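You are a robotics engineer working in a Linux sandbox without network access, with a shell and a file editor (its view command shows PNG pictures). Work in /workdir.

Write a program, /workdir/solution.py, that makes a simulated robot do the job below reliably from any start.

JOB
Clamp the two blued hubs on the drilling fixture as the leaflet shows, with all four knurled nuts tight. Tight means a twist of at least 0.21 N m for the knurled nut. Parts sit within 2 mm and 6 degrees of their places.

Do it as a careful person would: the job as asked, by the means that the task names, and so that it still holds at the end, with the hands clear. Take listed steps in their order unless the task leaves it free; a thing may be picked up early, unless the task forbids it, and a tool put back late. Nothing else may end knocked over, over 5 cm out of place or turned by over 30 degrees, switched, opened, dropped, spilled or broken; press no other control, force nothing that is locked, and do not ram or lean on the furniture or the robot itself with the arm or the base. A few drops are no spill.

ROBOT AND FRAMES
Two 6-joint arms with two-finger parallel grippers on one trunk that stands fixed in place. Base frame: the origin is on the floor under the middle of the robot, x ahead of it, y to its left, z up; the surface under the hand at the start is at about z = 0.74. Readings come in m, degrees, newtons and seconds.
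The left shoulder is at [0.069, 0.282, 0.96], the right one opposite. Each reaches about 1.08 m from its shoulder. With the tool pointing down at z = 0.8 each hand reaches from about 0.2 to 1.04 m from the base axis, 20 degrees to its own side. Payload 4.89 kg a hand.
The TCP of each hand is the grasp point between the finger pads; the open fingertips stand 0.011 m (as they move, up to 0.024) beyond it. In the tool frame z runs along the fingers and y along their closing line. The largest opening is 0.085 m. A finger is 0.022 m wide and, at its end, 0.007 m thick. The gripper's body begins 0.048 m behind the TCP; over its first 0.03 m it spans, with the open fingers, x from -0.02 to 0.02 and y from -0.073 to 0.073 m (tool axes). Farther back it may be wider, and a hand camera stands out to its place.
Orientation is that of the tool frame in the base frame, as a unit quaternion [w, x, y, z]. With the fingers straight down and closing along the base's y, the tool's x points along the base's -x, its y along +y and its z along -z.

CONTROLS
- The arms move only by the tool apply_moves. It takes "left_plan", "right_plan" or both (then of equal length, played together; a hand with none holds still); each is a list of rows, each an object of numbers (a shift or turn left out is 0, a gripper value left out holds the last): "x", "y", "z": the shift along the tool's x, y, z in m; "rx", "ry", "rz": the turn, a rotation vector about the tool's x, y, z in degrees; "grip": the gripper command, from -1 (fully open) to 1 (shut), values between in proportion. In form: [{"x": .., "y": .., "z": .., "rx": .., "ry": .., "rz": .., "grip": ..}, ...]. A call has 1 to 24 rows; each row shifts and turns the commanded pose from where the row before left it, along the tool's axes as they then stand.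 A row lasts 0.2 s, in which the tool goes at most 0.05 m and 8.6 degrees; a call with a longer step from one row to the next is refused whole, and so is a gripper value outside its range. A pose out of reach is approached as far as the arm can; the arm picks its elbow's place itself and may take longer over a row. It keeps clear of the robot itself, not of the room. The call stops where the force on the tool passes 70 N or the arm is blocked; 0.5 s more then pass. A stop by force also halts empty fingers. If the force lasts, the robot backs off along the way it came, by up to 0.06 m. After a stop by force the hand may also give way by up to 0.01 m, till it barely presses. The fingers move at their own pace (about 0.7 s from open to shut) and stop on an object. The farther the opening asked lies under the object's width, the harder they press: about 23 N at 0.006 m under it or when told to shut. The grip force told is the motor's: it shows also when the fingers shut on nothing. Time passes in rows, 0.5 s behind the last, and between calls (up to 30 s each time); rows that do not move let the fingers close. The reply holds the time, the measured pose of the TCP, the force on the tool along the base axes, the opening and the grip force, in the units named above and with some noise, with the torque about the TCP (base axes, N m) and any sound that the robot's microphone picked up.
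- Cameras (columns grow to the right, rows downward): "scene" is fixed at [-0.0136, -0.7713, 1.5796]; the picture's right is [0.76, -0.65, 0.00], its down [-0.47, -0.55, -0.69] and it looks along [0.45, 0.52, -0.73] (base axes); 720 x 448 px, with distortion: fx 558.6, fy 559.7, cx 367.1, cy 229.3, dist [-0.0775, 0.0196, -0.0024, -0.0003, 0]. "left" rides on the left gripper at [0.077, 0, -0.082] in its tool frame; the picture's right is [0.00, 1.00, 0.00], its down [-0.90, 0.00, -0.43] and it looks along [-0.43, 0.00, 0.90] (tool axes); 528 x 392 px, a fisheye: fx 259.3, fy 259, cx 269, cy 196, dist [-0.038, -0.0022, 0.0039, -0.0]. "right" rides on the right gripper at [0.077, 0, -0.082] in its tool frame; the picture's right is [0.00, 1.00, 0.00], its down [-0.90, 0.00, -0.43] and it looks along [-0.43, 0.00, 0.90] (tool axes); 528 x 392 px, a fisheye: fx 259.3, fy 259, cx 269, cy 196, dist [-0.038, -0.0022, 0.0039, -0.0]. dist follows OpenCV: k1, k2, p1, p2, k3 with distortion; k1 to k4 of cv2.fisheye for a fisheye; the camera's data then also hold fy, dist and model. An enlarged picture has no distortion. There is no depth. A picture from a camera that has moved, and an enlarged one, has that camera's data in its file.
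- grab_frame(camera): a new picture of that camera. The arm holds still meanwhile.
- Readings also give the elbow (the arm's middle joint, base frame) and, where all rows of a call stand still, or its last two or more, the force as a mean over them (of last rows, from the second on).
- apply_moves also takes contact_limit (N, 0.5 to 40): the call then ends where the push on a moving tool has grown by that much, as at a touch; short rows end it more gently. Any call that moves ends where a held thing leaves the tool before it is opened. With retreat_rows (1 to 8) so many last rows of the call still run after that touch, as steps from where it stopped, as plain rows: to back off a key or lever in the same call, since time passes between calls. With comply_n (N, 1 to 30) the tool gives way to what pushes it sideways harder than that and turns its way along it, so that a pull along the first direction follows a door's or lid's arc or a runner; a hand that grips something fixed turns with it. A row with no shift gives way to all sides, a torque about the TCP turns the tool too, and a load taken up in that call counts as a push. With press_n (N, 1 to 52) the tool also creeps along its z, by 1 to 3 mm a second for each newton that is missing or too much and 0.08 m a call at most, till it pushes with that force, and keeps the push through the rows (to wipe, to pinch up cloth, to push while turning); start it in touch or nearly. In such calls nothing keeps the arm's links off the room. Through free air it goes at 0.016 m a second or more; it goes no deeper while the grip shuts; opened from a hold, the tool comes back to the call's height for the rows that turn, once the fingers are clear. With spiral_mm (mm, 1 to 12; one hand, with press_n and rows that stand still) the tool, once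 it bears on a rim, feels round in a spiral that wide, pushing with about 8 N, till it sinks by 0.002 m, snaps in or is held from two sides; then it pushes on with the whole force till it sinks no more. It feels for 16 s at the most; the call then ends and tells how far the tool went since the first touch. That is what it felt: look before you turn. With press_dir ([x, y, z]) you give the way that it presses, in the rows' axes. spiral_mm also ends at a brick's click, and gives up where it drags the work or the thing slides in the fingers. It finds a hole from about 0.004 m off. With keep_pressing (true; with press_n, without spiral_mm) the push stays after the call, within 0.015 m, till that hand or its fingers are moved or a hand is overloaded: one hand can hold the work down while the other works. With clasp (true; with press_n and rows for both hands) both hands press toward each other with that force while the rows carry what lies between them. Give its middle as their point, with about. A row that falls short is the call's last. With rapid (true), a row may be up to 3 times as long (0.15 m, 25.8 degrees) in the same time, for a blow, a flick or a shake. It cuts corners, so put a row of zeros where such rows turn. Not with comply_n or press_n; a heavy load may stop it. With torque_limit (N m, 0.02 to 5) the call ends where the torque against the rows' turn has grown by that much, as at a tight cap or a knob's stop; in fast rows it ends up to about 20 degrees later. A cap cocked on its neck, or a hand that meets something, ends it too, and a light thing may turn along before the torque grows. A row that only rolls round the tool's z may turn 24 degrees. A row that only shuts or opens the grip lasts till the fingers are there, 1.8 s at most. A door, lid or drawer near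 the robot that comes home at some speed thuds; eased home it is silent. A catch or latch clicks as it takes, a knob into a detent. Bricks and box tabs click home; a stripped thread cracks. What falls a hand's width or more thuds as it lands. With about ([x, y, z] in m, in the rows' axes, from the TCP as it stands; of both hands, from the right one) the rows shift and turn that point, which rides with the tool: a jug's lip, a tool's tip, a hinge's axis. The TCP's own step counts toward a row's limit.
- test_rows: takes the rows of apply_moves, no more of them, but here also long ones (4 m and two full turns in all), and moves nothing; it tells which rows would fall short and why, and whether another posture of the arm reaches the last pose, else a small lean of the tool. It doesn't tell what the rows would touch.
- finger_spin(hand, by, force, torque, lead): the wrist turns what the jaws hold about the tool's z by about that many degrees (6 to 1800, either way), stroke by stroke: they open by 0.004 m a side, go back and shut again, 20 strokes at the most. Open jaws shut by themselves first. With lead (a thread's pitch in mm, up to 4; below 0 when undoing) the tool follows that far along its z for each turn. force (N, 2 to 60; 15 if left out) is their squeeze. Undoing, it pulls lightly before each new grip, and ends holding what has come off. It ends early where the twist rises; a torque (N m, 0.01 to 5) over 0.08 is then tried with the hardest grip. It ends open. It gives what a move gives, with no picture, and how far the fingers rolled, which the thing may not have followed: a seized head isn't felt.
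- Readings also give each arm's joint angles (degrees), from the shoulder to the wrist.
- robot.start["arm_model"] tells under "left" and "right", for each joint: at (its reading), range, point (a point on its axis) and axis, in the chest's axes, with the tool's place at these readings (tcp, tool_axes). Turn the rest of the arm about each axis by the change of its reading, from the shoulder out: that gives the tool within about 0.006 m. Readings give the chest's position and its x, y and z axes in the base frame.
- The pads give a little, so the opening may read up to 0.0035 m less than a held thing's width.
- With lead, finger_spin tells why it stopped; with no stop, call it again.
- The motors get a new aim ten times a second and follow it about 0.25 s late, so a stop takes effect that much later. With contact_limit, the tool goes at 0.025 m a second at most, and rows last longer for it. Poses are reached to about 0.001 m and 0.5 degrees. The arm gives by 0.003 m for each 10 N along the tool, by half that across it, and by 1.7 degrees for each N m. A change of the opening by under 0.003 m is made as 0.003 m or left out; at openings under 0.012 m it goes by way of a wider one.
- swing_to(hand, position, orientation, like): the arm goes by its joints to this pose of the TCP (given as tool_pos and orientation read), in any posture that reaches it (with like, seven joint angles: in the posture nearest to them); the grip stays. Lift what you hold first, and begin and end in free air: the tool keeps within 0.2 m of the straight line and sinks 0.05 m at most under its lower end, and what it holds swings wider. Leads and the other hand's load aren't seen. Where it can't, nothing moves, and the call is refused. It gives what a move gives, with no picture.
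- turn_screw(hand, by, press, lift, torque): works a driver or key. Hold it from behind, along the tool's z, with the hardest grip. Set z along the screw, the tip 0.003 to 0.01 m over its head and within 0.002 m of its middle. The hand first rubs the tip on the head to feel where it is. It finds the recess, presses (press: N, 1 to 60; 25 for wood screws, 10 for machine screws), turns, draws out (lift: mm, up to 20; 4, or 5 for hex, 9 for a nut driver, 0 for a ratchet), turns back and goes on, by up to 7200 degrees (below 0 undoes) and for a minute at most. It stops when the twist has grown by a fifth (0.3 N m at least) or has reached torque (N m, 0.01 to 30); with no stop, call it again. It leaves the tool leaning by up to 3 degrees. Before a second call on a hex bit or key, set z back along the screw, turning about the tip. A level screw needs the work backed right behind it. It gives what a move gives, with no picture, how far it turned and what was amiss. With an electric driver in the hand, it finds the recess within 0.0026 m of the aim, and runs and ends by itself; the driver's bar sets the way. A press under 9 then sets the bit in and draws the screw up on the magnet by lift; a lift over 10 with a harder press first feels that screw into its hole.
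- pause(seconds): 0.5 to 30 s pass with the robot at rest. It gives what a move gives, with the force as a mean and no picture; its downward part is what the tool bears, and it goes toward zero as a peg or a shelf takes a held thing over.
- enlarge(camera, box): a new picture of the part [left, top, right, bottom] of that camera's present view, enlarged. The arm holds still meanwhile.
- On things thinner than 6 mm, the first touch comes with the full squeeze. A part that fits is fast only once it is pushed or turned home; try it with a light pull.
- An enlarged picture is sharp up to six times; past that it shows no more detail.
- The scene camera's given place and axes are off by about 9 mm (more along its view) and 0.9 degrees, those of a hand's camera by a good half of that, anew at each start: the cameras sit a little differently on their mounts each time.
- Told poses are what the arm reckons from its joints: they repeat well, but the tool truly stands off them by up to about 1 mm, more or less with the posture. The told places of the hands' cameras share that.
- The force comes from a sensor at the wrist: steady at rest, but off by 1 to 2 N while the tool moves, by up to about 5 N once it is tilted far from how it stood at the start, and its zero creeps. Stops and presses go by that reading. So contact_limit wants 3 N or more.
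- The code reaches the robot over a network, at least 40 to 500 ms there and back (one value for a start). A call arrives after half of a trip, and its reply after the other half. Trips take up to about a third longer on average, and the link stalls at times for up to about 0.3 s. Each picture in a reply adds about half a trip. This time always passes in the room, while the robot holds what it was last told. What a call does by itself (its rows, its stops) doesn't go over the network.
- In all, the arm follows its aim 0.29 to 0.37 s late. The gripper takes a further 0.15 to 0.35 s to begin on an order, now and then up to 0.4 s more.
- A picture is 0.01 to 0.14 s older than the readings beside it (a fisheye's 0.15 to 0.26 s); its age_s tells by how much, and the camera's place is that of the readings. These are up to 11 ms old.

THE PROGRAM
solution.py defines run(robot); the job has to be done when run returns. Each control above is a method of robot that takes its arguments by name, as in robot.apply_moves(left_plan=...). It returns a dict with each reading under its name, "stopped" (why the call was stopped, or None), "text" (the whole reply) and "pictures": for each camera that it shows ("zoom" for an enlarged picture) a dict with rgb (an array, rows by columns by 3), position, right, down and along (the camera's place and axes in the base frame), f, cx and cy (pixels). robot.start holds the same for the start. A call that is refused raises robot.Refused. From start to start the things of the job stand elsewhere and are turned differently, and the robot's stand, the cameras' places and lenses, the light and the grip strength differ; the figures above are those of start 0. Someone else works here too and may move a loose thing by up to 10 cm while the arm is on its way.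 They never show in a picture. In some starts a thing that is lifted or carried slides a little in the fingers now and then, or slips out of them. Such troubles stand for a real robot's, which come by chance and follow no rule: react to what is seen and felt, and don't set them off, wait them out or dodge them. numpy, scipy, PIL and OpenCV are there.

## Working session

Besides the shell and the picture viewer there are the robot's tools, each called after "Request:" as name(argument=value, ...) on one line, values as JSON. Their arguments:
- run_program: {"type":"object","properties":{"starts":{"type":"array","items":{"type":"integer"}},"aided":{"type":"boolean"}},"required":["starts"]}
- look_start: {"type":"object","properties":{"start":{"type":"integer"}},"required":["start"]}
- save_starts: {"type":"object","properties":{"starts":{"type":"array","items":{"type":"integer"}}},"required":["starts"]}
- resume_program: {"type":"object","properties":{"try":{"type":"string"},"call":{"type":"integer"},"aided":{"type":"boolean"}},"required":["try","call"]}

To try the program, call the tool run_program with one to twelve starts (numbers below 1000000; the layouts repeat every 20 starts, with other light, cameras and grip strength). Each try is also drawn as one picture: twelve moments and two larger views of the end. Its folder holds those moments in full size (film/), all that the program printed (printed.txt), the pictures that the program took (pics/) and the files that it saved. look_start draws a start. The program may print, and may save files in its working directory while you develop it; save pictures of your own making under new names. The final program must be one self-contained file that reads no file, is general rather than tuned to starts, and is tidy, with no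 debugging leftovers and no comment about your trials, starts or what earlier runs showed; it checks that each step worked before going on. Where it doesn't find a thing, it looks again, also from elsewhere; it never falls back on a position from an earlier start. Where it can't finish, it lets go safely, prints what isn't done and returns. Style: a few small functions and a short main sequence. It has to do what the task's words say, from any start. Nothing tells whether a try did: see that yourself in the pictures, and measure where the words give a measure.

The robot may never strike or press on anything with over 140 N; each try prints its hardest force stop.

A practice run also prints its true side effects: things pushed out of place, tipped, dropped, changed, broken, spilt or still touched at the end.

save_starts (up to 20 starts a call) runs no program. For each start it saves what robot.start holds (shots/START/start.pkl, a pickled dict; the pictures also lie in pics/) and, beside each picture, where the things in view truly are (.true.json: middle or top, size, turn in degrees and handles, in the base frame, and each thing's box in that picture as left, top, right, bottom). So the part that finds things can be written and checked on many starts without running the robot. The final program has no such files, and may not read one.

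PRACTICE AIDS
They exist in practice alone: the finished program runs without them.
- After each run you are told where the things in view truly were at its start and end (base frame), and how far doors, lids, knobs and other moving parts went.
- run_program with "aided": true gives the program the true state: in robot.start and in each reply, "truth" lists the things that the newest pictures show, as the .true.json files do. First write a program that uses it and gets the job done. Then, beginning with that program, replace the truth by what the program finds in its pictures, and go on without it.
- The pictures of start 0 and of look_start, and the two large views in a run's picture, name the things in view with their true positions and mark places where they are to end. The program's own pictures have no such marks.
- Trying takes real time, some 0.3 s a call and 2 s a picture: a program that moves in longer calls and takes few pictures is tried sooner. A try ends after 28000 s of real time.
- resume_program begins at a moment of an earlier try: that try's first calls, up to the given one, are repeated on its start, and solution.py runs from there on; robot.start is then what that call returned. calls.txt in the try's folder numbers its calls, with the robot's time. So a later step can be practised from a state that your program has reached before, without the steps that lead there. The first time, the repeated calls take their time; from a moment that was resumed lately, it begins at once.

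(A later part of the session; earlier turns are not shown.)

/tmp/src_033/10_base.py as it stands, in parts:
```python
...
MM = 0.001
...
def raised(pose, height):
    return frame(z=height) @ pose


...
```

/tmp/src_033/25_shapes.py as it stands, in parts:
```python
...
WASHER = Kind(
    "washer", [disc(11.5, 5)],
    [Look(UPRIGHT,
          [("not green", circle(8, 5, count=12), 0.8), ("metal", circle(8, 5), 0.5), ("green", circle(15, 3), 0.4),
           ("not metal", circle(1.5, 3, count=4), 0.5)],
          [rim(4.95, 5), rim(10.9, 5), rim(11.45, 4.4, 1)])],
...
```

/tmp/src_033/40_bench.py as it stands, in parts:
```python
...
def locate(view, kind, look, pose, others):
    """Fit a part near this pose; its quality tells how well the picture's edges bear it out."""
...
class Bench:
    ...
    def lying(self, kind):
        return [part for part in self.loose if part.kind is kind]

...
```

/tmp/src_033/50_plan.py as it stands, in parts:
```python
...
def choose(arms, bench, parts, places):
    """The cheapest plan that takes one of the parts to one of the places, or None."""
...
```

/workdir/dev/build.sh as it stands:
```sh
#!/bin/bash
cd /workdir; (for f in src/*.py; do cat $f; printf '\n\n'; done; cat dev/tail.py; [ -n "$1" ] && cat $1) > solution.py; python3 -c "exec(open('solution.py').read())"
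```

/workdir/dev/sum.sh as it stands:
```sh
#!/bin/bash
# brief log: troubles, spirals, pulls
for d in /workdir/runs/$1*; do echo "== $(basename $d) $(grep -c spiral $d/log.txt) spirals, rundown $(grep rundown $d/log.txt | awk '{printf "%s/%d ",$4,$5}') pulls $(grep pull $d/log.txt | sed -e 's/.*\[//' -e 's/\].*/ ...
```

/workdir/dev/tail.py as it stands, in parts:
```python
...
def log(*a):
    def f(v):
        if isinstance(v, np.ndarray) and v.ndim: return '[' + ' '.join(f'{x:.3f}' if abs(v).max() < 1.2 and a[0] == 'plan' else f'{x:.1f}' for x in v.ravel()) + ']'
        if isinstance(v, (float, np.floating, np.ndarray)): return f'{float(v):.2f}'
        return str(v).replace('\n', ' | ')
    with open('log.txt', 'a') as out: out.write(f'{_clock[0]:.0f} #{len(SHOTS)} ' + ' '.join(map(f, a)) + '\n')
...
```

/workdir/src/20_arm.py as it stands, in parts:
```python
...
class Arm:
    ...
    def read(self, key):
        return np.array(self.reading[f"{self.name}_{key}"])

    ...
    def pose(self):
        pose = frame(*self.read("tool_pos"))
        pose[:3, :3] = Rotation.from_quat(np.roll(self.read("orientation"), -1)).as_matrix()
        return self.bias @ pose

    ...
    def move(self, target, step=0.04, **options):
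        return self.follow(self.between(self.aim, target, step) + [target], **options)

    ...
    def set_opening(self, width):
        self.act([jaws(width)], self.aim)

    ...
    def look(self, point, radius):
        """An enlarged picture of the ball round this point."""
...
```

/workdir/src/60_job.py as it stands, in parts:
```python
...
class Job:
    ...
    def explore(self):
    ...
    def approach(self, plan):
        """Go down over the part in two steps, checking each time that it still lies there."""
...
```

Request:
run_program(starts=[120,121,122,123,124,125,126,127,128,129,130,131])

```text
start 120: the program ran to its end; ended at 1273 s after 547 calls; force stops 0; side effects: none; picture: runs/033_start120/film.png
truly, at the start (base frame, m): nest ring middle [0.317, 0.082, 0.756], turned -56.0 degrees; blued hub middle [0.406, -0.437, 0.776], turned -52.0 degrees; nest ring middle [0.345, 0.214, 0.756], turned -92.0 degrees; blued hub middle [0.575, -0.505, 0.776], turned -22.0 degrees; heel post middle [0.566, -0.058, 0.765], turned 69.0 degrees; strap clamp middle [0.293, -0.249, 0.746], turned -87.0 degrees; thick washer middle [0.48, 0.228, 0.768], turned -82.0 degrees; heel post middle [0.32, -0.116, 0.765], turned -83.0 degrees; strap clamp middle [0.58, -0.267, 0.746], turned -173.0 degrees; thick washer middle [0.487, 0.179, 0.768], turned -82.0 degrees; heel post middle [0.455, 0.025, 0.765], turned -13.0 degrees; strap clamp middle [0.446, -0.352, 0.746], turned -97.0 degrees; thick washer middle [0.494, 0.129, 0.768], turned -82.0 degrees; heel post middle [0.59, 0.025, 0.765], turned -20.0 degrees; strap clamp middle [0.47, -0.606, 0.746], turned 155.0 degrees; thick washer middle [0.501, 0.08, 0.768], turned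 -82.0 degrees
truly, at the end (base frame, m): nest ring middle [0.445, -0.085, 0.769], turned -72.0 degrees; blued hub middle [0.445, -0.085, 0.795], turned 8.0 degrees; nest ring middle [0.445, -0.215, 0.769], turned -136.0 degrees; blued hub middle [0.445, -0.216, 0.795], turned 24.0 degrees; heel post middle [0.532, -0.085, 0.779], turned 84.0 degrees; strap clamp middle [0.385, -0.085, 0.802], turned 90.0 degrees; thick washer middle [0.503, -0.085, 0.81], turned -144.0 degrees; heel post middle [0.358, -0.085, 0.779], turned -68.0 degrees; strap clamp middle [0.385, -0.215, 0.802], turned 89.0 degrees; thick washer middle [0.388, -0.214, 0.81], turned -118.0 degrees; heel post middle [0.358, -0.215, 0.779], turned -14.0 degrees; strap clamp middle [0.505, -0.086, 0.802], turned -90.0 degrees; thick washer middle [0.387, -0.085, 0.81], turned -114.0 degrees; heel post middle [0.532, -0.215, 0.779], turned -35.0 degrees; strap clamp middle [0.505, -0.215, 0.802], turned -90.0 degrees; thick washer middle [0.503, -0.215, 0.81], turned -136.0 degrees
Both hubs are clamped and all four nuts are tight.

start 121: the program ran to its end; ended at 1064 s after 544 calls; force stops 0; side effects: none; picture: runs/033_start121/film.png
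truly, at the start (base frame, m): nest ring middle [0.372, -0.028, 0.756], turned -104.0 degrees; blued hub middle [0.381, -0.459, 0.776], turned -37.0 degrees; nest ring middle [0.796, 0.15, 0.756], turned -42.0 degrees; blued hub middle [0.446, -0.313, 0.776], turned 63.0 degrees; heel post middle [0.419, 0.28, 0.765], turned -70.0 degrees; strap clamp middle [0.698, -0.227, 0.746], turned 171.0 degrees; thick washer middle [0.507, 0.257, 0.768], turned -82.0 degrees; heel post middle [0.471, 0.323, 0.765], turned 25.0 degrees; strap clamp middle [0.581, -0.329, 0.746], turned -17.0 degrees; thick washer middle [0.514, 0.207, 0.768], turned -82.0 degrees; heel post middle [0.549, 0.383, 0.765], turned 173.0 degrees; strap clamp middle [0.576, -0.562, 0.746], turned 15.0 degrees; thick washer middle [0.521, 0.158, 0.768], turned -82.0 degrees; heel post middle [0.683, -0.087, 0.765], turned 85.0 degrees; strap clamp middle [0.677, -0.407, 0.746], turned -87.0 degrees; thick washer middle [0.527, 0.108, 0.768], turned -82.0 degrees
truly, at the end (base frame, m): nest ring middle [0.545, -0.215, 0.769], turned -102.0 degrees; blued hub middle [0.545, -0.085, 0.795], turned -7.0 degrees; nest ring middle [0.545, -0.085, 0.769], turned -58.0 degrees; blued hub middle [0.546, -0.215, 0.795], turned 79.0 degrees; heel post middle [0.632, -0.215, 0.779], turned -120.0 degrees; strap clamp middle [0.605, -0.085, 0.802], turned -90.0 degrees; thick washer middle [0.487, -0.085, 0.81], turned -135.0 degrees; heel post middle [0.458, -0.214, 0.779], turned -5.0 degrees; strap clamp middle [0.485, -0.214, 0.802], turned 90.0 degrees; thick washer middle [0.603, -0.214, 0.81], turned -70.0 degrees; heel post middle [0.458, -0.085, 0.779], turned 128.0 degrees; strap clamp middle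 [0.486, -0.085, 0.802], turned 91.0 degrees; thick washer middle [0.487, -0.215, 0.81], turned -67.0 degrees; heel post middle [0.632, -0.085, 0.779], turned 85.0 degrees; strap clamp middle [0.605, -0.215, 0.802], turned -90.0 degrees; thick washer middle [0.603, -0.085, 0.81], turned -99.0 degrees
Both hubs are clamped and all four nuts are tight.

start 122: the program ran to its end; ended at 1464 s after 809 calls; force stops 0; side effects: none; picture: runs/033_start122/film.png
truly, at the start (base frame, m): nest ring middle [0.385, 0.128, 0.756], turned -118.0 degrees; blued hub middle [0.45, -0.372, 0.776], turned -88.0 degrees; nest ring middle [0.573, 0.369, 0.756], turned 29.0 degrees; blued hub middle [0.39, -0.489, 0.776], turned 53.0 degrees; heel post middle [0.671, 0.098, 0.765], turned 44.0 degrees; strap clamp middle [0.381, -0.281, 0.746], turned 155.0 degrees; thick washer middle [0.547, 0.213, 0.768], turned -93.0 degrees; heel post middle [0.8, 0.171, 0.765], turned 113.0 degrees; strap clamp middle [0.633, -0.379, 0.746], turned 86.0 degrees; thick washer middle [0.544, 0.164, 0.768], turned -93.0 degrees; heel post middle [0.399, -0.021, 0.765], turned 2.0 degrees; strap clamp middle [0.604, -0.525, 0.746], turned 10.0 degrees; thick washer middle [0.542, 0.114, 0.768], turned -93.0 degrees; heel post middle [0.468, 0.112, 0.765], turned -7.0 degrees; strap clamp middle [0.805, -0.426, 0.746], turned 97.0 degrees; thick washer middle [0.539, 0.064, 0.768], turned -93.0 degrees
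truly, at the end (base frame, m): nest ring middle [0.545, -0.215, 0.769], turned -132.0 degrees; blued hub middle [0.545, -0.215, 0.795], turned -60.0 degrees; nest ring middle [0.545, -0.085, 0.769], turned -17.0 degrees; blued hub middle [0.544, -0.085, 0.795], turned 84.0 degrees; heel post middle [0.632, -0.085, 0.779], turned 28.0 degrees; strap clamp middle [0.605, -0.085, 0.802], turned -91.0 degrees; thick washer middle [0.603, -0.215, 0.81], turned 145.0 degrees; heel post middle [0.632, -0.215, 0.779], turned 96.0 degrees; strap clamp middle [0.485, -0.215, 0.802], turned 89.0 degrees; thick washer middle [0.603, -0.085, 0.81], turned -125.0 degrees; heel post middle [0.458, -0.085, 0.779], turned 2.0 degrees; strap clamp middle [0.605, -0.215, 0.802], turned -92.0 degrees; thick washer middle [0.487, -0.215, 0.81], turned -50.0 degrees; heel post middle [0.458, -0.215, 0.779], turned -22.0 degrees; strap clamp middle [0.485, -0.085, 0.802], turned 89.0 degrees; thick washer middle [0.487, -0.084, 0.81], turned -141.0 degrees
Both hubs are clamped and all four nuts are tight.

start 123: the program ran to its end; ended at 1134 s after 519 calls; force stops 0; side effects: none; picture: runs/033_start123/film.png
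truly, at the start (base frame, m): nest ring middle [0.319, 0.172, 0.756], turned 86.0 degrees; blued hub middle [0.402, -0.28, 0.776], turned 10.0 degrees; nest ring middle [0.289, 0.02, 0.756], turned -92.0 degrees; blued hub middle [0.515, -0.366, 0.776], turned 157.0 degrees; heel post middle [0.355, 0.104, 0.765], turned 95.0 degrees; strap clamp middle [0.61, -0.016, 0.746], turned -169.0 degrees; thick washer middle [0.492, 0.275, 0.768], turned -90.0 degrees; heel post middle [0.468, 0.068, 0.765], turned 93.0 degrees; strap clamp middle [0.293, -0.105, 0.746], turned -38.0 degrees; thick washer middle [0.492, 0.225, 0.768], turned -90.0 degrees; heel post middle [0.588, 0.22, 0.765], turned -21.0 degrees; strap clamp middle [0.583, -0.231, 0.746], turned -49.0 degrees; thick washer middle [0.492, 0.175, 0.768], turned -90.0 degrees; heel post middle [0.376, 0.197, 0.765], turned -173.0 degrees; strap clamp middle [0.528, -0.474, 0.746], turned -74.0 degrees; thick washer middle [0.492, 0.125, 0.768], turned -90.0 degrees
truly, at the end (base frame, m): nest ring middle [0.446, -0.165, 0.769], turned 41.0 degrees; blued hub middle [0.445, -0.034, 0.795], turned 41.0 degrees; nest ring middle [0.445, -0.035, 0.769], turned -75.0 degrees; blued hub middle [0.446, -0.165, 0.795], turned -173.0 degrees; heel post middle [0.358, -0.165, 0.779], turned 95.0 degrees; strap clamp middle [0.505, -0.035, 0.802], turned -90.0 degrees; thick washer middle [0.386, -0.165, 0.81], turned -137.0 degrees; heel post middle [0.532, -0.035, 0.779], turned 123.0 degrees; strap clamp middle [0.385, -0.035, 0.802], turned 89.0 degrees; thick washer middle [0.503, -0.165, 0.81], turned -137.0 degrees; heel post middle [0.358, -0.035, 0.779], turned -51.0 degrees; strap clamp middle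 [0.385, -0.165, 0.802], turned 90.0 degrees; thick washer middle [0.388, -0.035, 0.81], turned -136.0 degrees; heel post middle [0.532, -0.165, 0.779], turned 157.0 degrees; strap clamp middle [0.505, -0.165, 0.802], turned -90.0 degrees; thick washer middle [0.503, -0.035, 0.81], turned -103.0 degrees
Both hubs are clamped and all four nuts are tight.

start 124: the program ran to its end; ended at 1034 s after 535 calls; force stops 0; side effects: none; picture: runs/033_start124/film.png
truly, at the start (base frame, m): nest ring middle [0.301, 0.29, 0.756], turned -58.0 degrees; blued hub middle [0.329, -0.088, 0.776], turned 152.0 degrees; nest ring middle [0.467, 0.362, 0.756], turned -133.0 degrees; blued hub middle [0.453, -0.316, 0.776], turned 178.0 degrees; heel post middle [0.466, 0.272, 0.765], turned 11.0 degrees; strap clamp middle [0.593, -0.368, 0.746], turned -140.0 degrees; thick washer middle [0.542, 0.275, 0.768], turned -90.0 degrees; heel post middle [0.337, 0.012, 0.749], turned -77.0 degrees; strap clamp middle [0.565, -0.478, 0.746], turned 134.0 degrees; thick washer middle [0.542, 0.225, 0.768], turned -90.0 degrees; heel post middle [0.333, 0.101, 0.765], turned -42.0 degrees; strap clamp middle [0.648, -0.04, 0.746], turned -13.0 degrees; thick washer middle [0.542, 0.175, 0.768], turned -90.0 degrees; heel post middle [0.67, 0.203, 0.765], turned 164.0 degrees; strap clamp middle [0.341, -0.515, 0.746], turned -172.0 degrees; thick washer middle [0.542, 0.125, 0.768], turned -90.0 degrees
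truly, at the end (base frame, m): nest ring middle [0.495, -0.165, 0.769], turned -108.0 degrees; blued hub middle [0.495, -0.035, 0.795], turned 152.0 degrees; nest ring middle [0.495, -0.035, 0.769], turned -177.0 degrees; blued hub middle [0.494, -0.165, 0.795], turned -167.0 degrees; heel post middle [0.408, -0.035, 0.779], turned -19.0 degrees; strap clamp middle [0.555, -0.165, 0.802], turned -90.0 degrees; thick washer middle [0.553, -0.035, 0.81], turned -75.0 degrees; heel post middle [0.582, -0.165, 0.779], turned -64.0 degrees; strap clamp middle [0.436, -0.165, 0.802], turned 90.0 degrees; thick washer middle [0.437, -0.165, 0.81], turned -90.0 degrees; heel post middle [0.408, -0.165, 0.779], turned -42.0 degrees; strap clamp middle [0.555, -0.035, 0.802], turned -90.0 degrees; thick washer middle [0.437, -0.035, 0.81], turned -104.0 degrees; heel post middle [0.582, -0.035, 0.779], turned 149.0 degrees; strap clamp middle [0.435, -0.035, 0.802], turned 90.0 degrees; thick washer middle [0.553, -0.164, 0.81], turned -63.0 degrees
Both hubs are clamped and all four nuts are tight.

start 125: the program ran to its end; ended at 1084 s after 549 calls; force stops 0; side effects: none; picture: runs/033_start125/film.png
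truly, at the start (base frame, m): nest ring middle [0.353, 0.095, 0.756], turned -91.0 degrees; blued hub middle [0.574, -0.382, 0.776], turned -138.0 degrees; nest ring middle [0.375, 0.3, 0.756], turned 7.0 degrees; blued hub middle [0.465, -0.24, 0.776], turned 27.0 degrees; heel post middle [0.428, 0.189, 0.765], turned -171.0 degrees; strap clamp middle [0.601, -0.202, 0.746], turned -97.0 degrees; thick washer middle [0.542, 0.325, 0.768], turned -90.0 degrees; heel post middle [0.382, 0.372, 0.765], turned 128.0 degrees; strap clamp middle [0.342, -0.247, 0.746], turned -79.0 degrees; thick washer middle [0.542, 0.275, 0.768], turned -90.0 degrees; heel post middle [0.465, 0.303, 0.765], turned 70.0 degrees; strap clamp middle [0.642, -0.002, 0.746], turned 19.0 degrees; thick washer middle [0.542, 0.225, 0.768], turned -90.0 degrees; heel post middle [0.594, 0.1, 0.765], turned 30.0 degrees; strap clamp middle [0.396, -0.426, 0.746], turned 87.0 degrees; thick washer middle [0.542, 0.175, 0.768], turned -90.0 degrees
truly, at the end (base frame, m): nest ring middle [0.495, 0.015, 0.769], turned -89.0 degrees; blued hub middle [0.495, 0.015, 0.795], turned -93.0 degrees; nest ring middle [0.495, -0.115, 0.769], turned -45.0 degrees; blued hub middle [0.495, -0.115, 0.795], turned 41.0 degrees; heel post middle [0.408, 0.015, 0.779], turned 174.0 degrees; strap clamp middle [0.555, -0.115, 0.802], turned -90.0 degrees; thick washer middle [0.436, 0.015, 0.81], turned -122.0 degrees; heel post middle [0.582, -0.115, 0.779], turned 122.0 degrees; strap clamp middle [0.435, 0.015, 0.802], turned 90.0 degrees; thick washer middle [0.437, -0.115, 0.81], turned 157.0 degrees; heel post middle [0.408, -0.115, 0.779], turned 40.0 degrees; strap clamp middle [0.555, 0.015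, 0.802], turned -90.0 degrees; thick washer middle [0.553, -0.115, 0.81], turned -166.0 degrees; heel post middle [0.582, 0.015, 0.779], turned -30.0 degrees; strap clamp middle [0.435, -0.115, 0.802], turned 90.0 degrees; thick washer middle [0.553, 0.015, 0.81], turned -75.0 degrees
Both hubs are clamped and all four nuts are tight.

start 126: the program ran to its end; ended at 1149 s after 555 calls; force stops 0; side effects: none; picture: runs/033_start126/film.png
truly, at the start (base frame, m): nest ring middle [0.624, 0.226, 0.756], turned 52.0 degrees; blued hub middle [0.61, -0.224, 0.776], turned 52.0 degrees; nest ring middle [0.564, 0.353, 0.756], turned 141.0 degrees; blued hub middle [0.571, -0.48, 0.776], turned -143.0 degrees; heel post middle [0.632, 0.356, 0.765], turned 160.0 degrees; strap clamp middle [0.633, -0.369, 0.746], turned 178.0 degrees; thick washer middle [0.747, 0.296, 0.768], turned -83.0 degrees; heel post middle [0.65, 0.301, 0.765], turned -116.0 degrees; strap clamp middle [0.495, -0.327, 0.746], turned -49.0 degrees; thick washer middle [0.753, 0.246, 0.768], turned -83.0 degrees; heel post middle [0.568, 0.461, 0.765], turned -149.0 degrees; strap clamp middle [0.67, -0.509, 0.746], turned -13.0 degrees; thick washer middle [0.759, 0.196, 0.768], turned -83.0 degrees; heel post middle [0.613, 0.157, 0.765], turned -177.0 degrees; strap clamp middle [0.813, -0.413, 0.746], turned -44.0 degrees; thick washer middle [0.765, 0.147, 0.768], turned -83.0 degrees
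truly, at the end (base frame, m): nest ring middle [0.646, 0.015, 0.769], turned 4.0 degrees; blued hub middle [0.646, 0.015, 0.795], turned 82.0 degrees; nest ring middle [0.645, -0.115, 0.769], turned 95.0 degrees; blued hub middle [0.645, -0.114, 0.795], turned -113.0 degrees; heel post middle [0.558, 0.015, 0.779], turned 130.0 degrees; strap clamp middle [0.585, -0.115, 0.802], turned 90.0 degrees; thick washer middle [0.703, 0.015, 0.81], turned -130.0 degrees; heel post middle [0.558, -0.115, 0.779], turned -146.0 degrees; strap clamp middle [0.705, 0.015, 0.802], turned -91.0 degrees; thick washer middle [0.587, 0.015, 0.81], turned -136.0 degrees; heel post middle [0.732, -0.115, 0.779], turned 166.0 degrees; strap clamp middle [0.586, 0.015, 0.802], turned 90.0 degrees; thick washer middle [0.702, -0.115, 0.81], turned -145.0 degrees; heel post middle [0.732, 0.015, 0.779], turned -177.0 degrees; strap clamp middle [0.705, -0.115, 0.802], turned -91.0 degrees; thick washer middle [0.587, -0.115, 0.81], turned -143.0 degrees
Both hubs are clamped and all four nuts are tight.

start 127: the program ran to its end; ended at 1165 s after 587 calls; force stops 0; side effects: none; picture: runs/033_start127/film.png
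truly, at the start (base frame, m): nest ring middle [0.304, 0.095, 0.756], turned 110.0 degrees; blued hub middle [0.597, -0.178, 0.776], turned -5.0 degrees; nest ring middle [0.381, 0.443, 0.756], turned 161.0 degrees; blued hub middle [0.475, -0.392, 0.776], turned -36.0 degrees; heel post middle [0.708, 0.235, 0.765], turned 15.0 degrees; strap clamp middle [0.564, -0.288, 0.746], turned -72.0 degrees; thick washer middle [0.475, 0.287, 0.768], turned -91.0 degrees; heel post middle [0.645, 0.236, 0.765], turned -35.0 degrees; strap clamp middle [0.451, -0.259, 0.746], turned 82.0 degrees; thick washer middle [0.475, 0.237, 0.768], turned -91.0 degrees; heel post middle [0.315, 0.172, 0.765], turned -65.0 degrees; strap clamp middle [0.356, -0.432, 0.746], turned -6.0 degrees; thick washer middle [0.474, 0.187, 0.768], turned -91.0 degrees; heel post middle [0.632, -0.011, 0.765], turned 150.0 degrees; strap clamp middle [0.344, -0.288, 0.746], turned -28.0 degrees; thick washer middle [0.473, 0.137, 0.768], turned -91.0 degrees
truly, at the end (base frame, m): nest ring middle [0.445, 0.015, 0.769], turned 122.0 degrees; blued hub middle [0.445, -0.115, 0.795], turned 11.0 degrees; nest ring middle [0.445, -0.115, 0.769], turned 85.0 degrees; blued hub middle [0.445, 0.015, 0.795], turned 9.0 degrees; heel post middle [0.532, -0.115, 0.779], turned -15.0 degrees; strap clamp middle [0.505, -0.115, 0.802], turned -90.0 degrees; thick washer middle [0.387, -0.115, 0.81], turned -157.0 degrees; heel post middle [0.358, 0.015, 0.779], turned -65.0 degrees; strap clamp middle [0.385, -0.115, 0.802], turned 90.0 degrees; thick washer middle [0.503, 0.015, 0.81], turned -99.0 degrees; heel post middle [0.358, -0.115, 0.779], turned -94.0 degrees; strap clamp middle [0.505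, 0.015, 0.802], turned -90.0 degrees; thick washer middle [0.386, 0.015, 0.81], turned -78.0 degrees; heel post middle [0.532, 0.015, 0.779], turned 151.0 degrees; strap clamp middle [0.385, 0.015, 0.802], turned 89.0 degrees; thick washer middle [0.503, -0.115, 0.81], turned -67.0 degrees
Both hubs are clamped and all four nuts are tight.

start 128: the program ran to its end; ended at 1062 s after 517 calls; force stops 0; side effects: none; picture: runs/033_start128/film.png
truly, at the start (base frame, m): nest ring middle [0.676, 0.07, 0.756], turned 75.0 degrees; blued hub middle [0.831, -0.27, 0.776], turned -172.0 degrees; nest ring middle [0.686, 0.174, 0.756], turned -32.0 degrees; blued hub middle [0.637, -0.49, 0.776], turned -164.0 degrees; heel post middle [0.823, 0.416, 0.765], turned 78.0 degrees; strap clamp middle [0.924, -0.355, 0.746], turned 116.0 degrees; thick washer middle [0.803, 0.275, 0.768], turned -80.0 degrees; heel post middle [0.766, 0.342, 0.765], turned -162.0 degrees; strap clamp middle [0.818, -0.435, 0.746], turned 176.0 degrees; thick washer middle [0.812, 0.226, 0.768], turned -80.0 degrees; heel post middle [0.987, 0.124, 0.765], turned -8.0 degrees; strap clamp middle [0.796, -0.52, 0.746], turned 99.0 degrees; thick washer middle [0.821, 0.177, 0.768], turned -80.0 degrees; heel post middle [0.699, 0.345, 0.765], turned -135.0 degrees; strap clamp middle [0.648, -0.384, 0.746], turned -149.0 degrees; thick washer middle [0.829, 0.127, 0.768], turned -80.0 degrees
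truly, at the end (base frame, m): nest ring middle [0.795, -0.035, 0.769], turned 16.0 degrees; blued hub middle [0.795, -0.165, 0.795], turned -157.0 degrees; nest ring middle [0.795, -0.165, 0.769], turned -43.0 degrees; blued hub middle [0.795, -0.035, 0.795], turned -134.0 degrees; heel post middle [0.708, -0.165, 0.779], turned 63.0 degrees; strap clamp middle [0.855, -0.035, 0.802], turned -89.0 degrees; thick washer middle [0.736, -0.035, 0.811], turned -96.0 degrees; heel post middle [0.708, -0.035, 0.779], turned 167.0 degrees; strap clamp middle [0.735, -0.165, 0.802], turned 90.0 degrees; thick washer middle [0.818, 0.222, 0.768], turned -70.0 degrees; heel post middle [0.882, -0.035, 0.779], turned 7.0 degrees; strap clamp middle [0.735, -0.035, 0.802], turned 90.0 degrees; thick washer middle [0.737, -0.165, 0.811], turned -97.0 degrees; heel post middle [0.882, -0.165, 0.779], turned 175.0 degrees; strap clamp middle [0.855, -0.165, 0.802], turned -90.0 degrees; thick washer middle [0.853, -0.035, 0.811], turned -97.0 degrees
Stopped: no washer was found.
Not done: 1 washer(s) to put in place, 4 knurled nut(s) to put in place, 4 nut(s) to tighten.

start 129: the program ran to its end; ended at 1033 s after 528 calls; force stops 0; side effects: none; picture: runs/033_start129/film.png
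truly, at the start (base frame, m): nest ring middle [0.449, -0.006, 0.756], turned -158.0 degrees; blued hub middle [0.543, -0.374, 0.776], turned -174.0 degrees; nest ring middle [0.477, 0.391, 0.756], turned 0.0 degrees; blued hub middle [0.732, -0.059, 0.776], turned -35.0 degrees; heel post middle [0.75, 0.185, 0.765], turned -43.0 degrees; strap clamp middle [0.636, -0.19, 0.746], turned -58.0 degrees; thick washer middle [0.593, 0.412, 0.768], turned -73.0 degrees; heel post middle [0.746, 0.051, 0.765], turned 14.0 degrees; strap clamp middle [0.755, -0.309, 0.746], turned -170.0 degrees; thick washer middle [0.607, 0.364, 0.768], turned -73.0 degrees; heel post middle [0.592, 0.496, 0.765], turned -135.0 degrees; strap clamp middle [0.427, -0.125, 0.746], turned -100.0 degrees; thick washer middle [0.621, 0.316, 0.768], turned -73.0 degrees; heel post middle [0.752, 0.138, 0.765], turned -14.0 degrees; strap clamp middle [0.643, -0.091, 0.746], turned 159.0 degrees; thick washer middle [0.636, 0.268, 0.768], turned -73.0 degrees
truly, at the end (base frame, m): nest ring middle [0.595, 0.035, 0.769], turned -177.0 degrees; blued hub middle [0.595, 0.035, 0.795], turned -129.0 degrees; nest ring middle [0.595, 0.165, 0.769], turned -28.0 degrees; blued hub middle [0.595, 0.165, 0.795], turned -5.0 degrees; heel post middle [0.682, 0.165, 0.779], turned -57.0 degrees; strap clamp middle [0.655, 0.035, 0.802], turned -91.0 degrees; thick washer middle [0.536, 0.165, 0.81], turned -151.0 degrees; heel post middle [0.508, 0.035, 0.779], turned -1.0 degrees; strap clamp middle [0.535, 0.165, 0.802], turned 90.0 degrees; thick washer middle [0.653, 0.035, 0.81], turned -177.0 degrees; heel post middle [0.508, 0.165, 0.779], turned 179.0 degrees; strap clamp middle [0.655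, 0.165, 0.802], turned -90.0 degrees; thick washer middle [0.537, 0.035, 0.81], turned -143.0 degrees; heel post middle [0.682, 0.035, 0.779], turned -13.0 degrees; strap clamp middle [0.535, 0.035, 0.802], turned 90.0 degrees; thick washer middle [0.653, 0.164, 0.81], turned -82.0 degrees
Both hubs are clamped and all four nuts are tight.

start 130: the program ran to its end; ended at 1007 s after 524 calls; force stops 0; side effects: none; picture: runs/033_start130/film.png
truly, at the start (base frame, m): nest ring middle [0.286, 0.133, 0.756], turned 146.0 degrees; blued hub middle [0.382, -0.237, 0.776], turned 99.0 degrees; nest ring middle [0.357, 0.316, 0.756], turned 27.0 degrees; blued hub middle [0.501, -0.375, 0.776], turned 115.0 degrees; heel post middle [0.331, 0.236, 0.765], turned -152.0 degrees; strap clamp middle [0.291, -0.413, 0.746], turned -11.0 degrees; thick washer middle [0.492, 0.325, 0.768], turned -90.0 degrees; heel post middle [0.26, 0.203, 0.765], turned 30.0 degrees; strap clamp middle [0.488, -0.234, 0.746], turned -117.0 degrees; thick washer middle [0.492, 0.275, 0.768], turned -90.0 degrees; heel post middle [0.449, 0.179, 0.765], turned -172.0 degrees; strap clamp middle [0.628, -0.235, 0.746], turned 171.0 degrees; thick washer middle [0.492, 0.225, 0.768], turned -90.0 degrees; heel post middle [0.28, -0.063, 0.765], turned -115.0 degrees; strap clamp middle [0.425, -0.555, 0.746], turned -168.0 degrees; thick washer middle [0.492, 0.175, 0.768], turned -90.0 degrees
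truly, at the end (base frame, m): nest ring middle [0.444, 0.015, 0.769], turned 115.0 degrees; blued hub middle [0.444, 0.015, 0.795], turned 129.0 degrees; nest ring middle [0.445, -0.115, 0.769], turned 41.0 degrees; blued hub middle [0.445, -0.115, 0.795], turned 161.0 degrees; heel post middle [0.358, 0.015, 0.779], turned 178.0 degrees; strap clamp middle [0.385, 0.015, 0.802], turned 88.0 degrees; thick washer middle [0.503, 0.015, 0.81], turned -142.0 degrees; heel post middle [0.532, -0.115, 0.779], turned -90.0 degrees; strap clamp middle [0.505, -0.115, 0.802], turned -90.0 degrees; thick washer middle [0.386, -0.114, 0.81], turned -160.0 degrees; heel post middle [0.532, 0.015, 0.779], turned 158.0 degrees; strap clamp middle [0.385, -0.114, 0.802], turned 89.0 degrees; thick washer middle [0.387, 0.015, 0.81], turned -120.0 degrees; heel post middle [0.358, -0.115, 0.779], turned -101.0 degrees; strap clamp middle [0.505, 0.015, 0.802], turned -90.0 degrees; thick washer middle [0.503, -0.115, 0.81], turned -136.0 degrees
Both hubs are clamped and all four nuts are tight.

start 131: the program ran to its end; ended at 1083 s after 562 calls; force stops 0; side effects: none; picture: runs/033_start131/film.png
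truly, at the start (base frame, m): nest ring middle [0.575, 0.448, 0.756], turned -29.0 degrees; blued hub middle [0.837, -0.326, 0.776], turned 4.0 degrees; nest ring middle [0.88, 0.329, 0.756], turned -71.0 degrees; blued hub middle [0.663, -0.234, 0.776], turned -8.0 degrees; heel post middle [0.8, 0.448, 0.765], turned 29.0 degrees; strap clamp middle [0.525, -0.175, 0.746], turned 120.0 degrees; thick washer middle [0.742, 0.375, 0.768], turned -90.0 degrees; heel post middle [0.677, 0.199, 0.765], turned 99.0 degrees; strap clamp middle [0.641, -0.41, 0.746], turned 43.0 degrees; thick washer middle [0.742, 0.325, 0.768], turned -90.0 degrees; heel post middle [0.705, 0.145, 0.765], turned -162.0 degrees; strap clamp middle [0.568, -0.269, 0.746], turned 62.0 degrees; thick washer middle [0.742, 0.275, 0.768], turned -90.0 degrees; heel post middle [0.572, 0.005, 0.765], turned 19.0 degrees; strap clamp middle [0.804, -0.176, 0.746], turned -175.0 degrees; thick washer middle [0.742, 0.225, 0.768], turned -90.0 degrees
truly, at the end (base frame, m): nest ring middle [0.695, 0.065, 0.769], turned -58.0 degrees; blued hub middle [0.695, 0.065, 0.795], turned 34.0 degrees; nest ring middle [0.695, -0.065, 0.769], turned -110.0 degrees; blued hub middle [0.695, -0.065, 0.795], turned 7.0 degrees; heel post middle [0.782, -0.065, 0.779], turned -1.0 degrees; strap clamp middle [0.635, 0.065, 0.802], turned 90.0 degrees; thick washer middle [0.753, 0.065, 0.81], turned -129.0 degrees; heel post middle [0.608, -0.065, 0.779], turned 84.0 degrees; strap clamp middle [0.635, -0.065, 0.802], turned 90.0 degrees; thick washer middle [0.637, -0.065, 0.81], turned -142.0 degrees; heel post middle [0.782, 0.065, 0.779], turned -132.0 degrees; strap clamp middle [0.755, 0.065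, 0.802], turned -90.0 degrees; thick washer middle [0.753, -0.064, 0.81], turned -145.0 degrees; heel post middle [0.608, 0.065, 0.779], turned 19.0 degrees; strap clamp middle [0.755, -0.065, 0.802], turned -90.0 degrees; thick washer middle [0.637, 0.065, 0.81], turned -129.0 degrees
Both hubs are clamped and all four nuts are tight.
```

```bash
cd /workdir; dev/sum.sh 033 0 130 | sed -e 's/Both hubs are clamped and all four nuts are tight./OK/' -e 's/(stopped in row [0-9]* ([a-z]* hand): the held thing left the tool)/slip/' | grep -v "TROUBLE  slip"; sed -n '/plan washer/,$p' runs/033_start128/log.txt | grep -v " fit " | cut -c1-200 | tail -42
```

```text
== 033_start120 1 spirals, rundown 6/128 6/121 6/119 6/131  pulls 1:24 2:24 1:25 9:25  t=1261 real=1799 MB=352 2 2 4 4 4 4 OK
== 033_start121 0 spirals, rundown 6/101 6/109 6/133 6/108  pulls 1:31 3:26 2:24 1:28  t=1054 real=1556 MB=350 2 2 4 4 4 4 OK
316 #54   at [422.0 237.0 817.5] 9.70 0.00 from [418.8 280.2 740.0]  slip
354 #58 hunt [423.5 276.7 765.0] ([423.6, 276.7, 765.0], 0.92, 0, 0)
== 033_start122 0 spirals, rundown 6/126 6/135 6/132 6/136 0/-155 0/-159  pulls 59:19 21:24 37:24 40:24 59:10 46:25  t=1455 real=2656 MB=353 2 2 4 4 4 4 OK
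== 033_start123 1 spirals, rundown 6/109 6/108 6/113 6/125  pulls 2:33 2:26 3:26 3:24  t=1124 real=1635 MB=356 2 2 4 4 4 4 OK
== 033_start124 0 spirals, rundown 6/105 6/103 6/110 6/119  pulls 1:32 1:28 1:31 3:24  t=1025 real=1499 MB=354 2 2 4 4 4 4 OK
139 #30 TROUBLE the nest ring is not where it was
== 033_start125 2 spirals, rundown 6/104 6/117 6/107 6/121  pulls 1:32 2:24 1:31 2:24  t=1077 real=1692 MB=358 2 2 4 4 4 4 OK
308 #55   at [583.2 -116.0 822.1] 9.60 0.20 from [381.2 371.4 740.0] the heel post is not in the fingers
308 #55 TROUBLE the heel post is not in the fingers
848 #104   at [296.9 86.9 800.8] 20.70 0.10 from [321.7 169.0 740.0]  (stopped in row 8 (right hand): the held thing left the tool
875 #108 hunt [304.7 88.7 748.5] ([305.3, 88.9, 748.5], 0.91, 0, 0)
== 033_start126 1 spirals, rundown 6/130 6/103 6/105 6/117  pulls 15:24 3:29 10:28 20:24  t=1141 real=1767 MB=345 2 2 3 4 4 4 OK
== 033_start127 1 spirals, rundown 6/116 6/106 6/102 6/101  pulls 6:28 1:28 2:30 1:24  t=1156 real=1676 MB=354 2 2 4 4 4 4 OK
125 #26   at [330.8 80.2 841.5] 49.10 0.10 from [304.8 95.3 740.0]  slip
163 #30 hunt [305.8 107.2 756.0] ([305.5, 107.8, 756.0], 0.98, 0, 0)
397 #64   at [554.4 -252.2 799.9] 15.70 0.10 from [563.0 -288.6 740.0]  (stopped in row 5 (right hand): the held thing left the to
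424 #68 hunt [559.5 -288.8 746.0] ([559.8, -288.8, 746.0], 0.9, 0, 0)
458 #70 TROUBLE the strap is not where it was
== 033_start128 2 spirals, rundown  pulls  t=1054 real=1417 MB=411 2 2 4 3 4 4 Not done: 1 washer(s) to put in place, 4 knurled nut(s) to put in place, 4 nut(s) to tight
264 #42   at [666.5 319.9 818.0] 9.20 0.10 from [700.4 343.9 740.0]  slip
298 #46 hunt [702.2 347.3 765.0] ([701.9, 347.0, 765.0], 0.92, 0, 0)
701 #92 TROUBLE the washer is not in the fingers
724 #95 TROUBLE the washer is not in the fingers
754 #99 hunt [813.5 225.1 768.5] ([813.5, 224.8, 768.5], 0.94, 0, 0)
769 #101 TROUBLE the washer is not in the fingers
800 #105 hunt [814.5 224.7 768.5] ([814.7, 224.6, 768.5], 0.94, 0, 0)
814 #107 TROUBLE the washer is not in the fingers
844 #111 hunt [816.5 223.3 768.5] ([816.6, 223.2, 768.5], 0.94, 0, 0)
855 #113 TROUBLE the washer is not in the fingers
891 #117 hunt [817.0 222.7 768.5] ([817.3, 222.5, 768.5], 0.94, 0, 0)
906 #119 TROUBLE the washer is not in the fingers
936 #123 hunt [820.0 221.7 768.5] ([819.9, 221.6, 768.5], 0.94, 0, 0)
947 #125 TROUBLE the washer is not in the fingers
977 #129 hunt [818.8 221.0 768.5] ([818.8, 220.6, 768.5], 0.93, 0, 0)
== 033_start129 0 spirals, rundown 6/126 6/123 6/104 6/106  pulls 3:24 2:25 6:24 2:27  t=1023 real=1535 MB=354 2 2 4 4 4 4 OK
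346 #62 TROUBLE the strap is not where it was
== 033_start130 1 spirals, rundown 6/103 6/107 6/114 6/121  pulls 1:30 3:26 1:32 4:26  t=999 real=1520 MB=350 2 2 4 4 4 4 OK
== 033_start131 0 spirals, rundown 6/112 6/113 6/122 6/110  pulls 2:26 2:31 6:25 2:26  t=1076 real=1602 MB=352 2 2 4 4 4 4 OK
113 #26 TROUBLE the nest ring is not where it was
170 #35 TROUBLE the nest ring does not sit in its place
206 #42 hunt [701.4 -67.2 756.0] ([699.3, -67.1, 768.0], 0.79, 0, 0)
784 #102   around ('knurled nut', [685.0, 261.0, 748.0], 0.92) ('washer', [814.0, 225.0, 768.0], 0.95)
800 #105 hunt [814.5 224.7 768.5] ([814.7, 224.6, 768.5], 0.94, 0, 0)
800 #105 plan washer left [0.815 0.225] 35.46 23.00 -30 0 [0.853 -0.166] True
814 #107 look [0.2 -0.1] [0.2 -0.1] -0.00 0.71
814 #107 take None [-1.4 0.4 -3.3] 11.20 [-1.5 1.1 5.7]
814 #107 TROUBLE the washer is not in the fingers
828 #108   around ('knurled nut', [686.0, 261.0, 748.0], 0.92) ('washer', [817.0, 223.0, 768.0], 0.96)
844 #111 hunt [816.5 223.3 768.5] ([816.6, 223.2, 768.5], 0.94, 0, 0)
844 #111 plan washer left [0.817 0.223] 39.24 23.00 30 0 [0.853 -0.166] True
855 #113 look [0.1 0.1] [0.1 0.1] -0.00 0.98
855 #113 take None [1.1 0.4 -2.1] 14.40 [0.0 0.2 1.9]
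855 #113 TROUBLE the washer is not in the fingers
875 #114   around ('knurled nut', [685.0, 261.0, 748.0], 0.92) ('washer', [817.0, 223.0, 768.0], 0.96)
891 #117 hunt [817.0 222.7 768.5] ([817.3, 222.5, 768.5], 0.94, 0, 0)
891 #117 plan washer left [0.817 0.223] 44.06 23.00 -30 0 [0.853 -0.166] True
906 #119 look [0.3 -0.3] [0.3 -0.3] 0.00 0.72
906 #119 take None [-1.4 0.3 -1.8] 14.00 [0.4 -1.8 1.3]
906 #119 TROUBLE the washer is not in the fingers
920 #120   around ('knurled nut', [685.0, 261.0, 748.0], 0.92) ('washer', [820.0, 222.0, 768.0], 0.96)
936 #123 hunt [820.0 221.7 768.5] ([819.9, 221.6, 768.5], 0.94, 0, 0)
936 #123 plan washer left [0.820 0.222] 47.30 23.00 30 0 [0.853 -0.166] True
947 #125 look [0.0 -0.3] [0.0 -0.3] -0.00 0.97
947 #125 take None [0.0 -0.6 -3.4] 13.20 [-0.1 -0.5 0.9]
947 #125 TROUBLE the washer is not in the fingers
961 #126   around ('knurled nut', [686.0, 261.0, 748.0], 0.92) ('washer', [819.0, 221.0, 768.0], 0.96)
977 #129 hunt [818.8 221.0 768.5] ([818.8, 220.6, 768.5], 0.93, 0, 0)
990 #130   around ('knurled nut', [613.0, -64.0, 748.0], 0.88)
994 #131   around ('knurled nut', [950.0, -42.0, 748.0], 0.85)
998 #132   around ('knurled nut', [950.0, -42.0, 748.0], 0.75)
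1003 #133   around
1007 #134   around
1011 #135   around
1016 #136   around
1020 #137   around
1024 #138   around
1034 #139   around ('knurled nut', [686.0, 262.0, 748.0], 0.9)
1038 #140   around ('washer', [819.0, 221.0, 768.0], 0.93)
1042 #141   around
1046 #142   around ('knurled nut', [686.0, 261.0, 748.0], 0.9)
1051 #143   around ('knurled nut', [892.0, 367.0, 748.0], 0.89)
1054 #144   around ('knurled nut', [892.0, 366.0, 748.0], 0.91)
1054 #144 real 1417.70 cpu 57.13 MB 411.08 (-1, -1) (-1, -1)
```

```bash
cd /workdir && grep -A3 "plan washer" runs/033_start128/log.txt | grep -E "plan|take" | cut -c1-100 | head -12; cat > /tmp/wash.py <<'EOF'
def _run(robot):
    job = Job(robot); job.explore()
    places = job.places(WASHER, 58, 68)
    ws = sorted(job.bench.lying(WASHER), key=lambda p: -p.pose[1, 3])
    for n in (1, 2, 0):
        part = ws[n]
        plan = choose(job.arms, job.bench, [part], places); arm = plan.arm
        job.approach(plan); above = arm.aim
        for dz, steps in ((0, (14,)), (-2, (14,)), (0, (27, 21, 14)), (1.5, (14,)), (-4, (14,)), (0, (14,))):
            tool = raised(plan.start @ plan.grip.tool, dz * MM)
            arm.move(tool, 0.005, contact_limit=8)
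            out = []
            for w in steps:
                arm.set_opening(w * MM)
                out += [(inv(tool) @ arm.pose)[:3, 3] / MM, arm.opening / MM, arm.read("force")]
            arm.look(part.middle, 0.03)
            log("RESULT", n, dz, *out)
            arm.set_opening(33 * MM); arm.move(above, 0.01)
            seen = locate(arm.look(part.middle, 0.05), WASHER, part.look, part.pose, [])
            plan.start = seen.pose @ inv(part.pose) @ plan.start; part.pose = seen.pose
EOF
dev/build.sh /tmp/wash.py
```

```text
593 #78 plan washer left [0.803 0.275] 9.33 23.00 0 0 [0.737 -0.036] True
610 #80 take None [-0.3 -0.1 -0.2] 21.20 [0.2 -0.7 -0.8]
630 #82 plan washer left [0.830 0.127] 13.91 23.00 -15 0 [0.853 -0.036] True
640 #84 take None [0.0 0.1 0.2] 21.20 [0.6 -0.4 -1.5]
658 #86 plan washer left [0.821 0.176] 14.08 23.00 -15 0 [0.737 -0.166] True
668 #88 take None [-0.0 0.7 -0.2] 21.60 [0.5 -0.5 -0.6]
691 #90 plan washer left [0.812 0.225] 22.07 23.00 -30 0 [0.853 -0.166] True
701 #92 take None [-1.8 -0.6 -2.8] 14.40 [-2.0 -0.9 4.8]
714 #93 plan washer left [0.814 0.226] 26.59 23.00 30 0 [0.853 -0.166] True
724 #95 take None [-0.4 0.0 -3.5] 14.40 [0.8 0.6 5.1]
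754 #99 plan washer left [0.814 0.225] 30.15 23.00 -30 0 [0.853 -0.166] True
769 #101 take None [-0.3 0.2 -2.6] 13.60 [-1.1 1.0 4.2]
```

Request:
run_program(starts=[128,117])

```text
start 128: the program ran to its end; ended at 312 s after 183 calls; force stops 0; side effects: none; picture: runs/034_start128/film.png
truly, at the start (base frame, m): nest ring middle [0.676, 0.07, 0.756], turned 75.0 degrees; blued hub middle [0.831, -0.27, 0.776], turned -172.0 degrees; nest ring middle [0.686, 0.174, 0.756], turned -32.0 degrees; blued hub middle [0.637, -0.49, 0.776], turned -164.0 degrees; heel post middle [0.823, 0.416, 0.765], turned 78.0 degrees; strap clamp middle [0.924, -0.355, 0.746], turned 116.0 degrees; thick washer middle [0.803, 0.275, 0.768], turned -80.0 degrees; heel post middle [0.766, 0.342, 0.765], turned -162.0 degrees; strap clamp middle [0.818, -0.435, 0.746], turned 176.0 degrees; thick washer middle [0.812, 0.226, 0.768], turned -80.0 degrees; heel post middle [0.987, 0.124, 0.765], turned -8.0 degrees; strap clamp middle [0.796, -0.52, 0.746], turned 99.0 degrees; thick washer middle [0.821, 0.177, 0.768], turned -80.0 degrees; heel post middle [0.699, 0.345, 0.765], turned -135.0 degrees; strap clamp middle [0.648, -0.384, 0.746], turned -149.0 degrees; thick washer middle [0.829, 0.127, 0.768], turned -80.0 degrees
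truly, at the end (base frame, m): nest ring middle [0.676, 0.07, 0.756], turned 75.0 degrees; blued hub middle [0.831, -0.27, 0.776], turned -172.0 degrees; nest ring middle [0.686, 0.174, 0.756], turned -32.0 degrees; blued hub middle [0.637, -0.49, 0.776], turned -164.0 degrees; heel post middle [0.823, 0.416, 0.765], turned 78.0 degrees; strap clamp middle [0.924, -0.355, 0.746], turned 116.0 degrees; thick washer middle [0.807, 0.269, 0.768], turned -86.0 degrees; heel post middle [0.766, 0.342, 0.765], turned -162.0 degrees; strap clamp middle [0.818, -0.435, 0.746], turned 176.0 degrees; thick washer middle [0.814, 0.22, 0.768], turned -80.0 degrees; heel post middle [0.987, 0.124, 0.765], turned -8.0 degrees; strap clamp middle [0.796, -0.52, 0.746], turned 99.0 degrees; thick washer middle [0.822, 0.171, 0.768], turned -81.0 degrees; heel post middle [0.699, 0.345, 0.765], turned -135.0 degrees; strap clamp middle [0.648, -0.384, 0.746], turned -149.0 degrees; thick washer middle [0.831, 0.122, 0.768], turned -81.0 degrees

start 117: the program ran to its end; ended at 297 s after 184 calls; force stops 0; side effects: none; picture: runs/034_start117/film.png
truly, at the start (base frame, m): nest ring middle [0.378, 0.215, 0.756], turned 153.0 degrees; blued hub middle [0.644, -0.453, 0.776], turned -80.0 degrees; nest ring middle [0.43, 0.385, 0.756], turned -69.0 degrees; blued hub middle [0.355, -0.554, 0.776], turned 81.0 degrees; heel post middle [0.559, 0.28, 0.765], turned -51.0 degrees; strap clamp middle [0.342, -0.231, 0.746], turned -7.0 degrees; thick washer middle [0.561, 0.216, 0.768], turned -84.0 degrees; heel post middle [0.387, 0.283, 0.765], turned 74.0 degrees; strap clamp middle [0.609, -0.29, 0.746], turned -104.0 degrees; thick washer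 middle [0.567, 0.166, 0.768], turned -84.0 degrees; heel post middle [0.328, -0.036, 0.765], turned 135.0 degrees; strap clamp middle [0.511, -0.287, 0.746], turned -170.0 degrees; thick washer middle [0.572, 0.117, 0.768], turned -84.0 degrees; heel post middle [0.632, -0.216, 0.765], turned -139.0 degrees; strap clamp middle [0.509, -0.461, 0.746], turned -41.0 degrees; thick washer middle [0.578, 0.067, 0.768], turned -84.0 degrees
truly, at the end (base frame, m): nest ring middle [0.378, 0.215, 0.756], turned 153.0 degrees; blued hub middle [0.644, -0.453, 0.776], turned -80.0 degrees; nest ring middle [0.43, 0.385, 0.756], turned -69.0 degrees; blued hub middle [0.355, -0.554, 0.776], turned 81.0 degrees; heel post middle [0.559, 0.28, 0.765], turned -51.0 degrees; strap clamp middle [0.342, -0.231, 0.746], turned -7.0 degrees; thick washer middle [0.565, 0.215, 0.768], turned -76.0 degrees; heel post middle [0.387, 0.283, 0.765], turned 74.0 degrees; strap clamp middle [0.609, -0.29, 0.746], turned -104.0 degrees; thick washer middle [0.569, 0.165, 0.768], turned -76.0 degrees; heel post middle [0.328, -0.036, 0.765], turned 135.0 degrees; strap clamp middle [0.511, -0.287, 0.746], turned -170.0 degrees; thick washer middle [0.575, 0.116, 0.768], turned -77.0 degrees; heel post middle [0.632, -0.216, 0.765], turned -139.0 degrees; strap clamp middle [0.509, -0.461, 0.746], turned -41.0 degrees; thick washer middle [0.58, 0.066, 0.768], turned -84.0 degrees
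```

```bash
cd /workdir && for d in runs/034*; do echo == $d; grep -E "RESULT" $d/log.txt | cut -d' ' -f2,4- | cut -c1-160; done
```

```text
== runs/034_start117
#27 1 0 [-0.4 0.4 0.2] 21.80 [0.3 -0.7 0.8]
#29 1 -2 [0.1 0.2 0.4] 21.80 [0.1 0.0 0.6]
#31 1 0 [-0.1 0.0 0.3] 26.90 [-0.3 -0.6 -0.1] [-0.1 0.0 0.3] 21.80 [-0.1 -0.6 -0.1] [-0.1 0.0 0.3] 21.80 [-0.2 -0.9 0.0]
#33 1 1.50 [0.0 0.2 -0.3] 20.70 [0.0 0.0 1.0]
#35 1 -4 [-0.3 -0.2 -0.3] 21.10 [0.5 0.5 0.7]
#37 1 0 [0.2 0.2 -0.2] 21.10 [0.5 -0.3 0.3]
#41 2 0 [-0.1 -0.1 0.1] 21.80 [0.0 0.5 0.6]
#43 2 -2 [0.1 0.2 -0.3] 21.80 [0.1 0.4 1.5]
#45 2 0 [0.2 -0.1 -0.1] 26.90 [-0.6 -0.4 0.5] [0.2 -0.1 -0.1] 21.80 [-0.5 -0.3 0.9] [0.3 -0.1 -0.2] 21.80 [-0.6 -0.5 0.7]
#47 2 1.50 [-0.1 -0.4 -2.3] 12.90 [-1.6 0.9 6.8]
#49 2 -4 [0.6 -0.3 0.1] 21.10 [0.1 -0.5 0.5]
#51 2 0 [-0.1 -0.3 -0.4] 21.10 [0.0 0.2 0.8]
#55 0 0 [0.1 -0.4 -0.7] 21.10 [-0.8 0.5 3.2]
#57 0 -2 [-0.3 0.0 -0.0] 21.10 [0.3 -0.3 0.4]
#59 0 0 [0.4 -0.3 -0.0] 27.70 [0.0 0.8 0.4] [0.4 -0.2 0.1] 21.10 [-0.1 0.7 0.3] [0.4 -0.2 -0.0] 21.10 [0.1 0.5 0.3]
#61 0 1.50 [-0.4 0.4 -0.2] 20.70 [-0.4 1.1 0.2]
#63 0 -4 [-0.5 -0.4 0.2] 21.10 [0.2 -0.3 0.1]
#65 0 0 [0.5 -0.0 -0.4] 21.10 [0.4 0.7 1.1]
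== runs/034_start128
#27 1 0 [0.1 -0.3 -0.3] 22.80 [0.0 -0.2 0.5]
#29 1 -2 [-0.0 0.4 -0.5] 22.80 [0.5 -0.2 0.6]
#31 1 0 [0.4 0.5 0.1] 26.80 [0.5 0.1 0.0] [0.4 0.5 0.1] 22.80 [0.1 0.2 -0.1] [0.4 0.5 0.1] 22.80 [0.0 0.1 -0.1]
#33 1 1.50 [-0.4 -0.1 -2.3] 13.60 [-0.6 -1.4 4.9]
#35 1 -4 [0.5 -0.7 0.5] 22.80 [0.7 -0.4 0.0]
#37 1 0 [-0.1 0.0 -0.2] 22.80 [0.5 -0.3 1.1]
#41 2 0 [-0.7 0.0 -0.3] 22.80 [0.6 -0.4 0.4]
#43 2 -2 [-0.4 0.3 -0.2] 22.80 [0.9 0.1 0.7]
#45 2 0 [0.7 0.2 0.5] 26.80 [0.8 0.2 0.3] [0.7 0.2 0.5] 22.80 [0.6 0.6 0.5] [0.7 0.2 0.4] 22.80 [0.5 0.4 0.5]
#47 2 1.50 [-0.5 -0.5 -2.2] 13.60 [-0.3 0.5 3.7]
#49 2 -4 [-0.3 0.2 -0.0] 22.80 [-0.2 0.1 0.4]
#51 2 0 [-0.1 -0.1 0.4] 22.80 [0.5 0.0 0.8]
#55 0 0 [0.5 -0.2 -0.4] 21.20 [-1.1 0.4 3.4]
#57 0 -2 [0.1 0.1 0.4] 21.20 [0.1 -0.4 0.4]
#59 0 0 [0.0 -0.1 -0.5] 27.20 [0.5 -0.3 0.8] [0.0 -0.1 -0.5] 21.60 [0.0 0.1 0.8] [-0.0 -0.0 -0.6] 21.20 [0.1 -0.4 0.6]
#61 0 1.50 [0.1 0.3 -0.0] 20.80 [0.3 -0.3 0.2]
#63 0 -4 [-0.2 0.7 -0.1] 21.20 [-0.1 0.1 -0.2]
#65 0 0 [-0.0 -0.5 -0.0] 21.20 [0.6 0.1 0.3]
```

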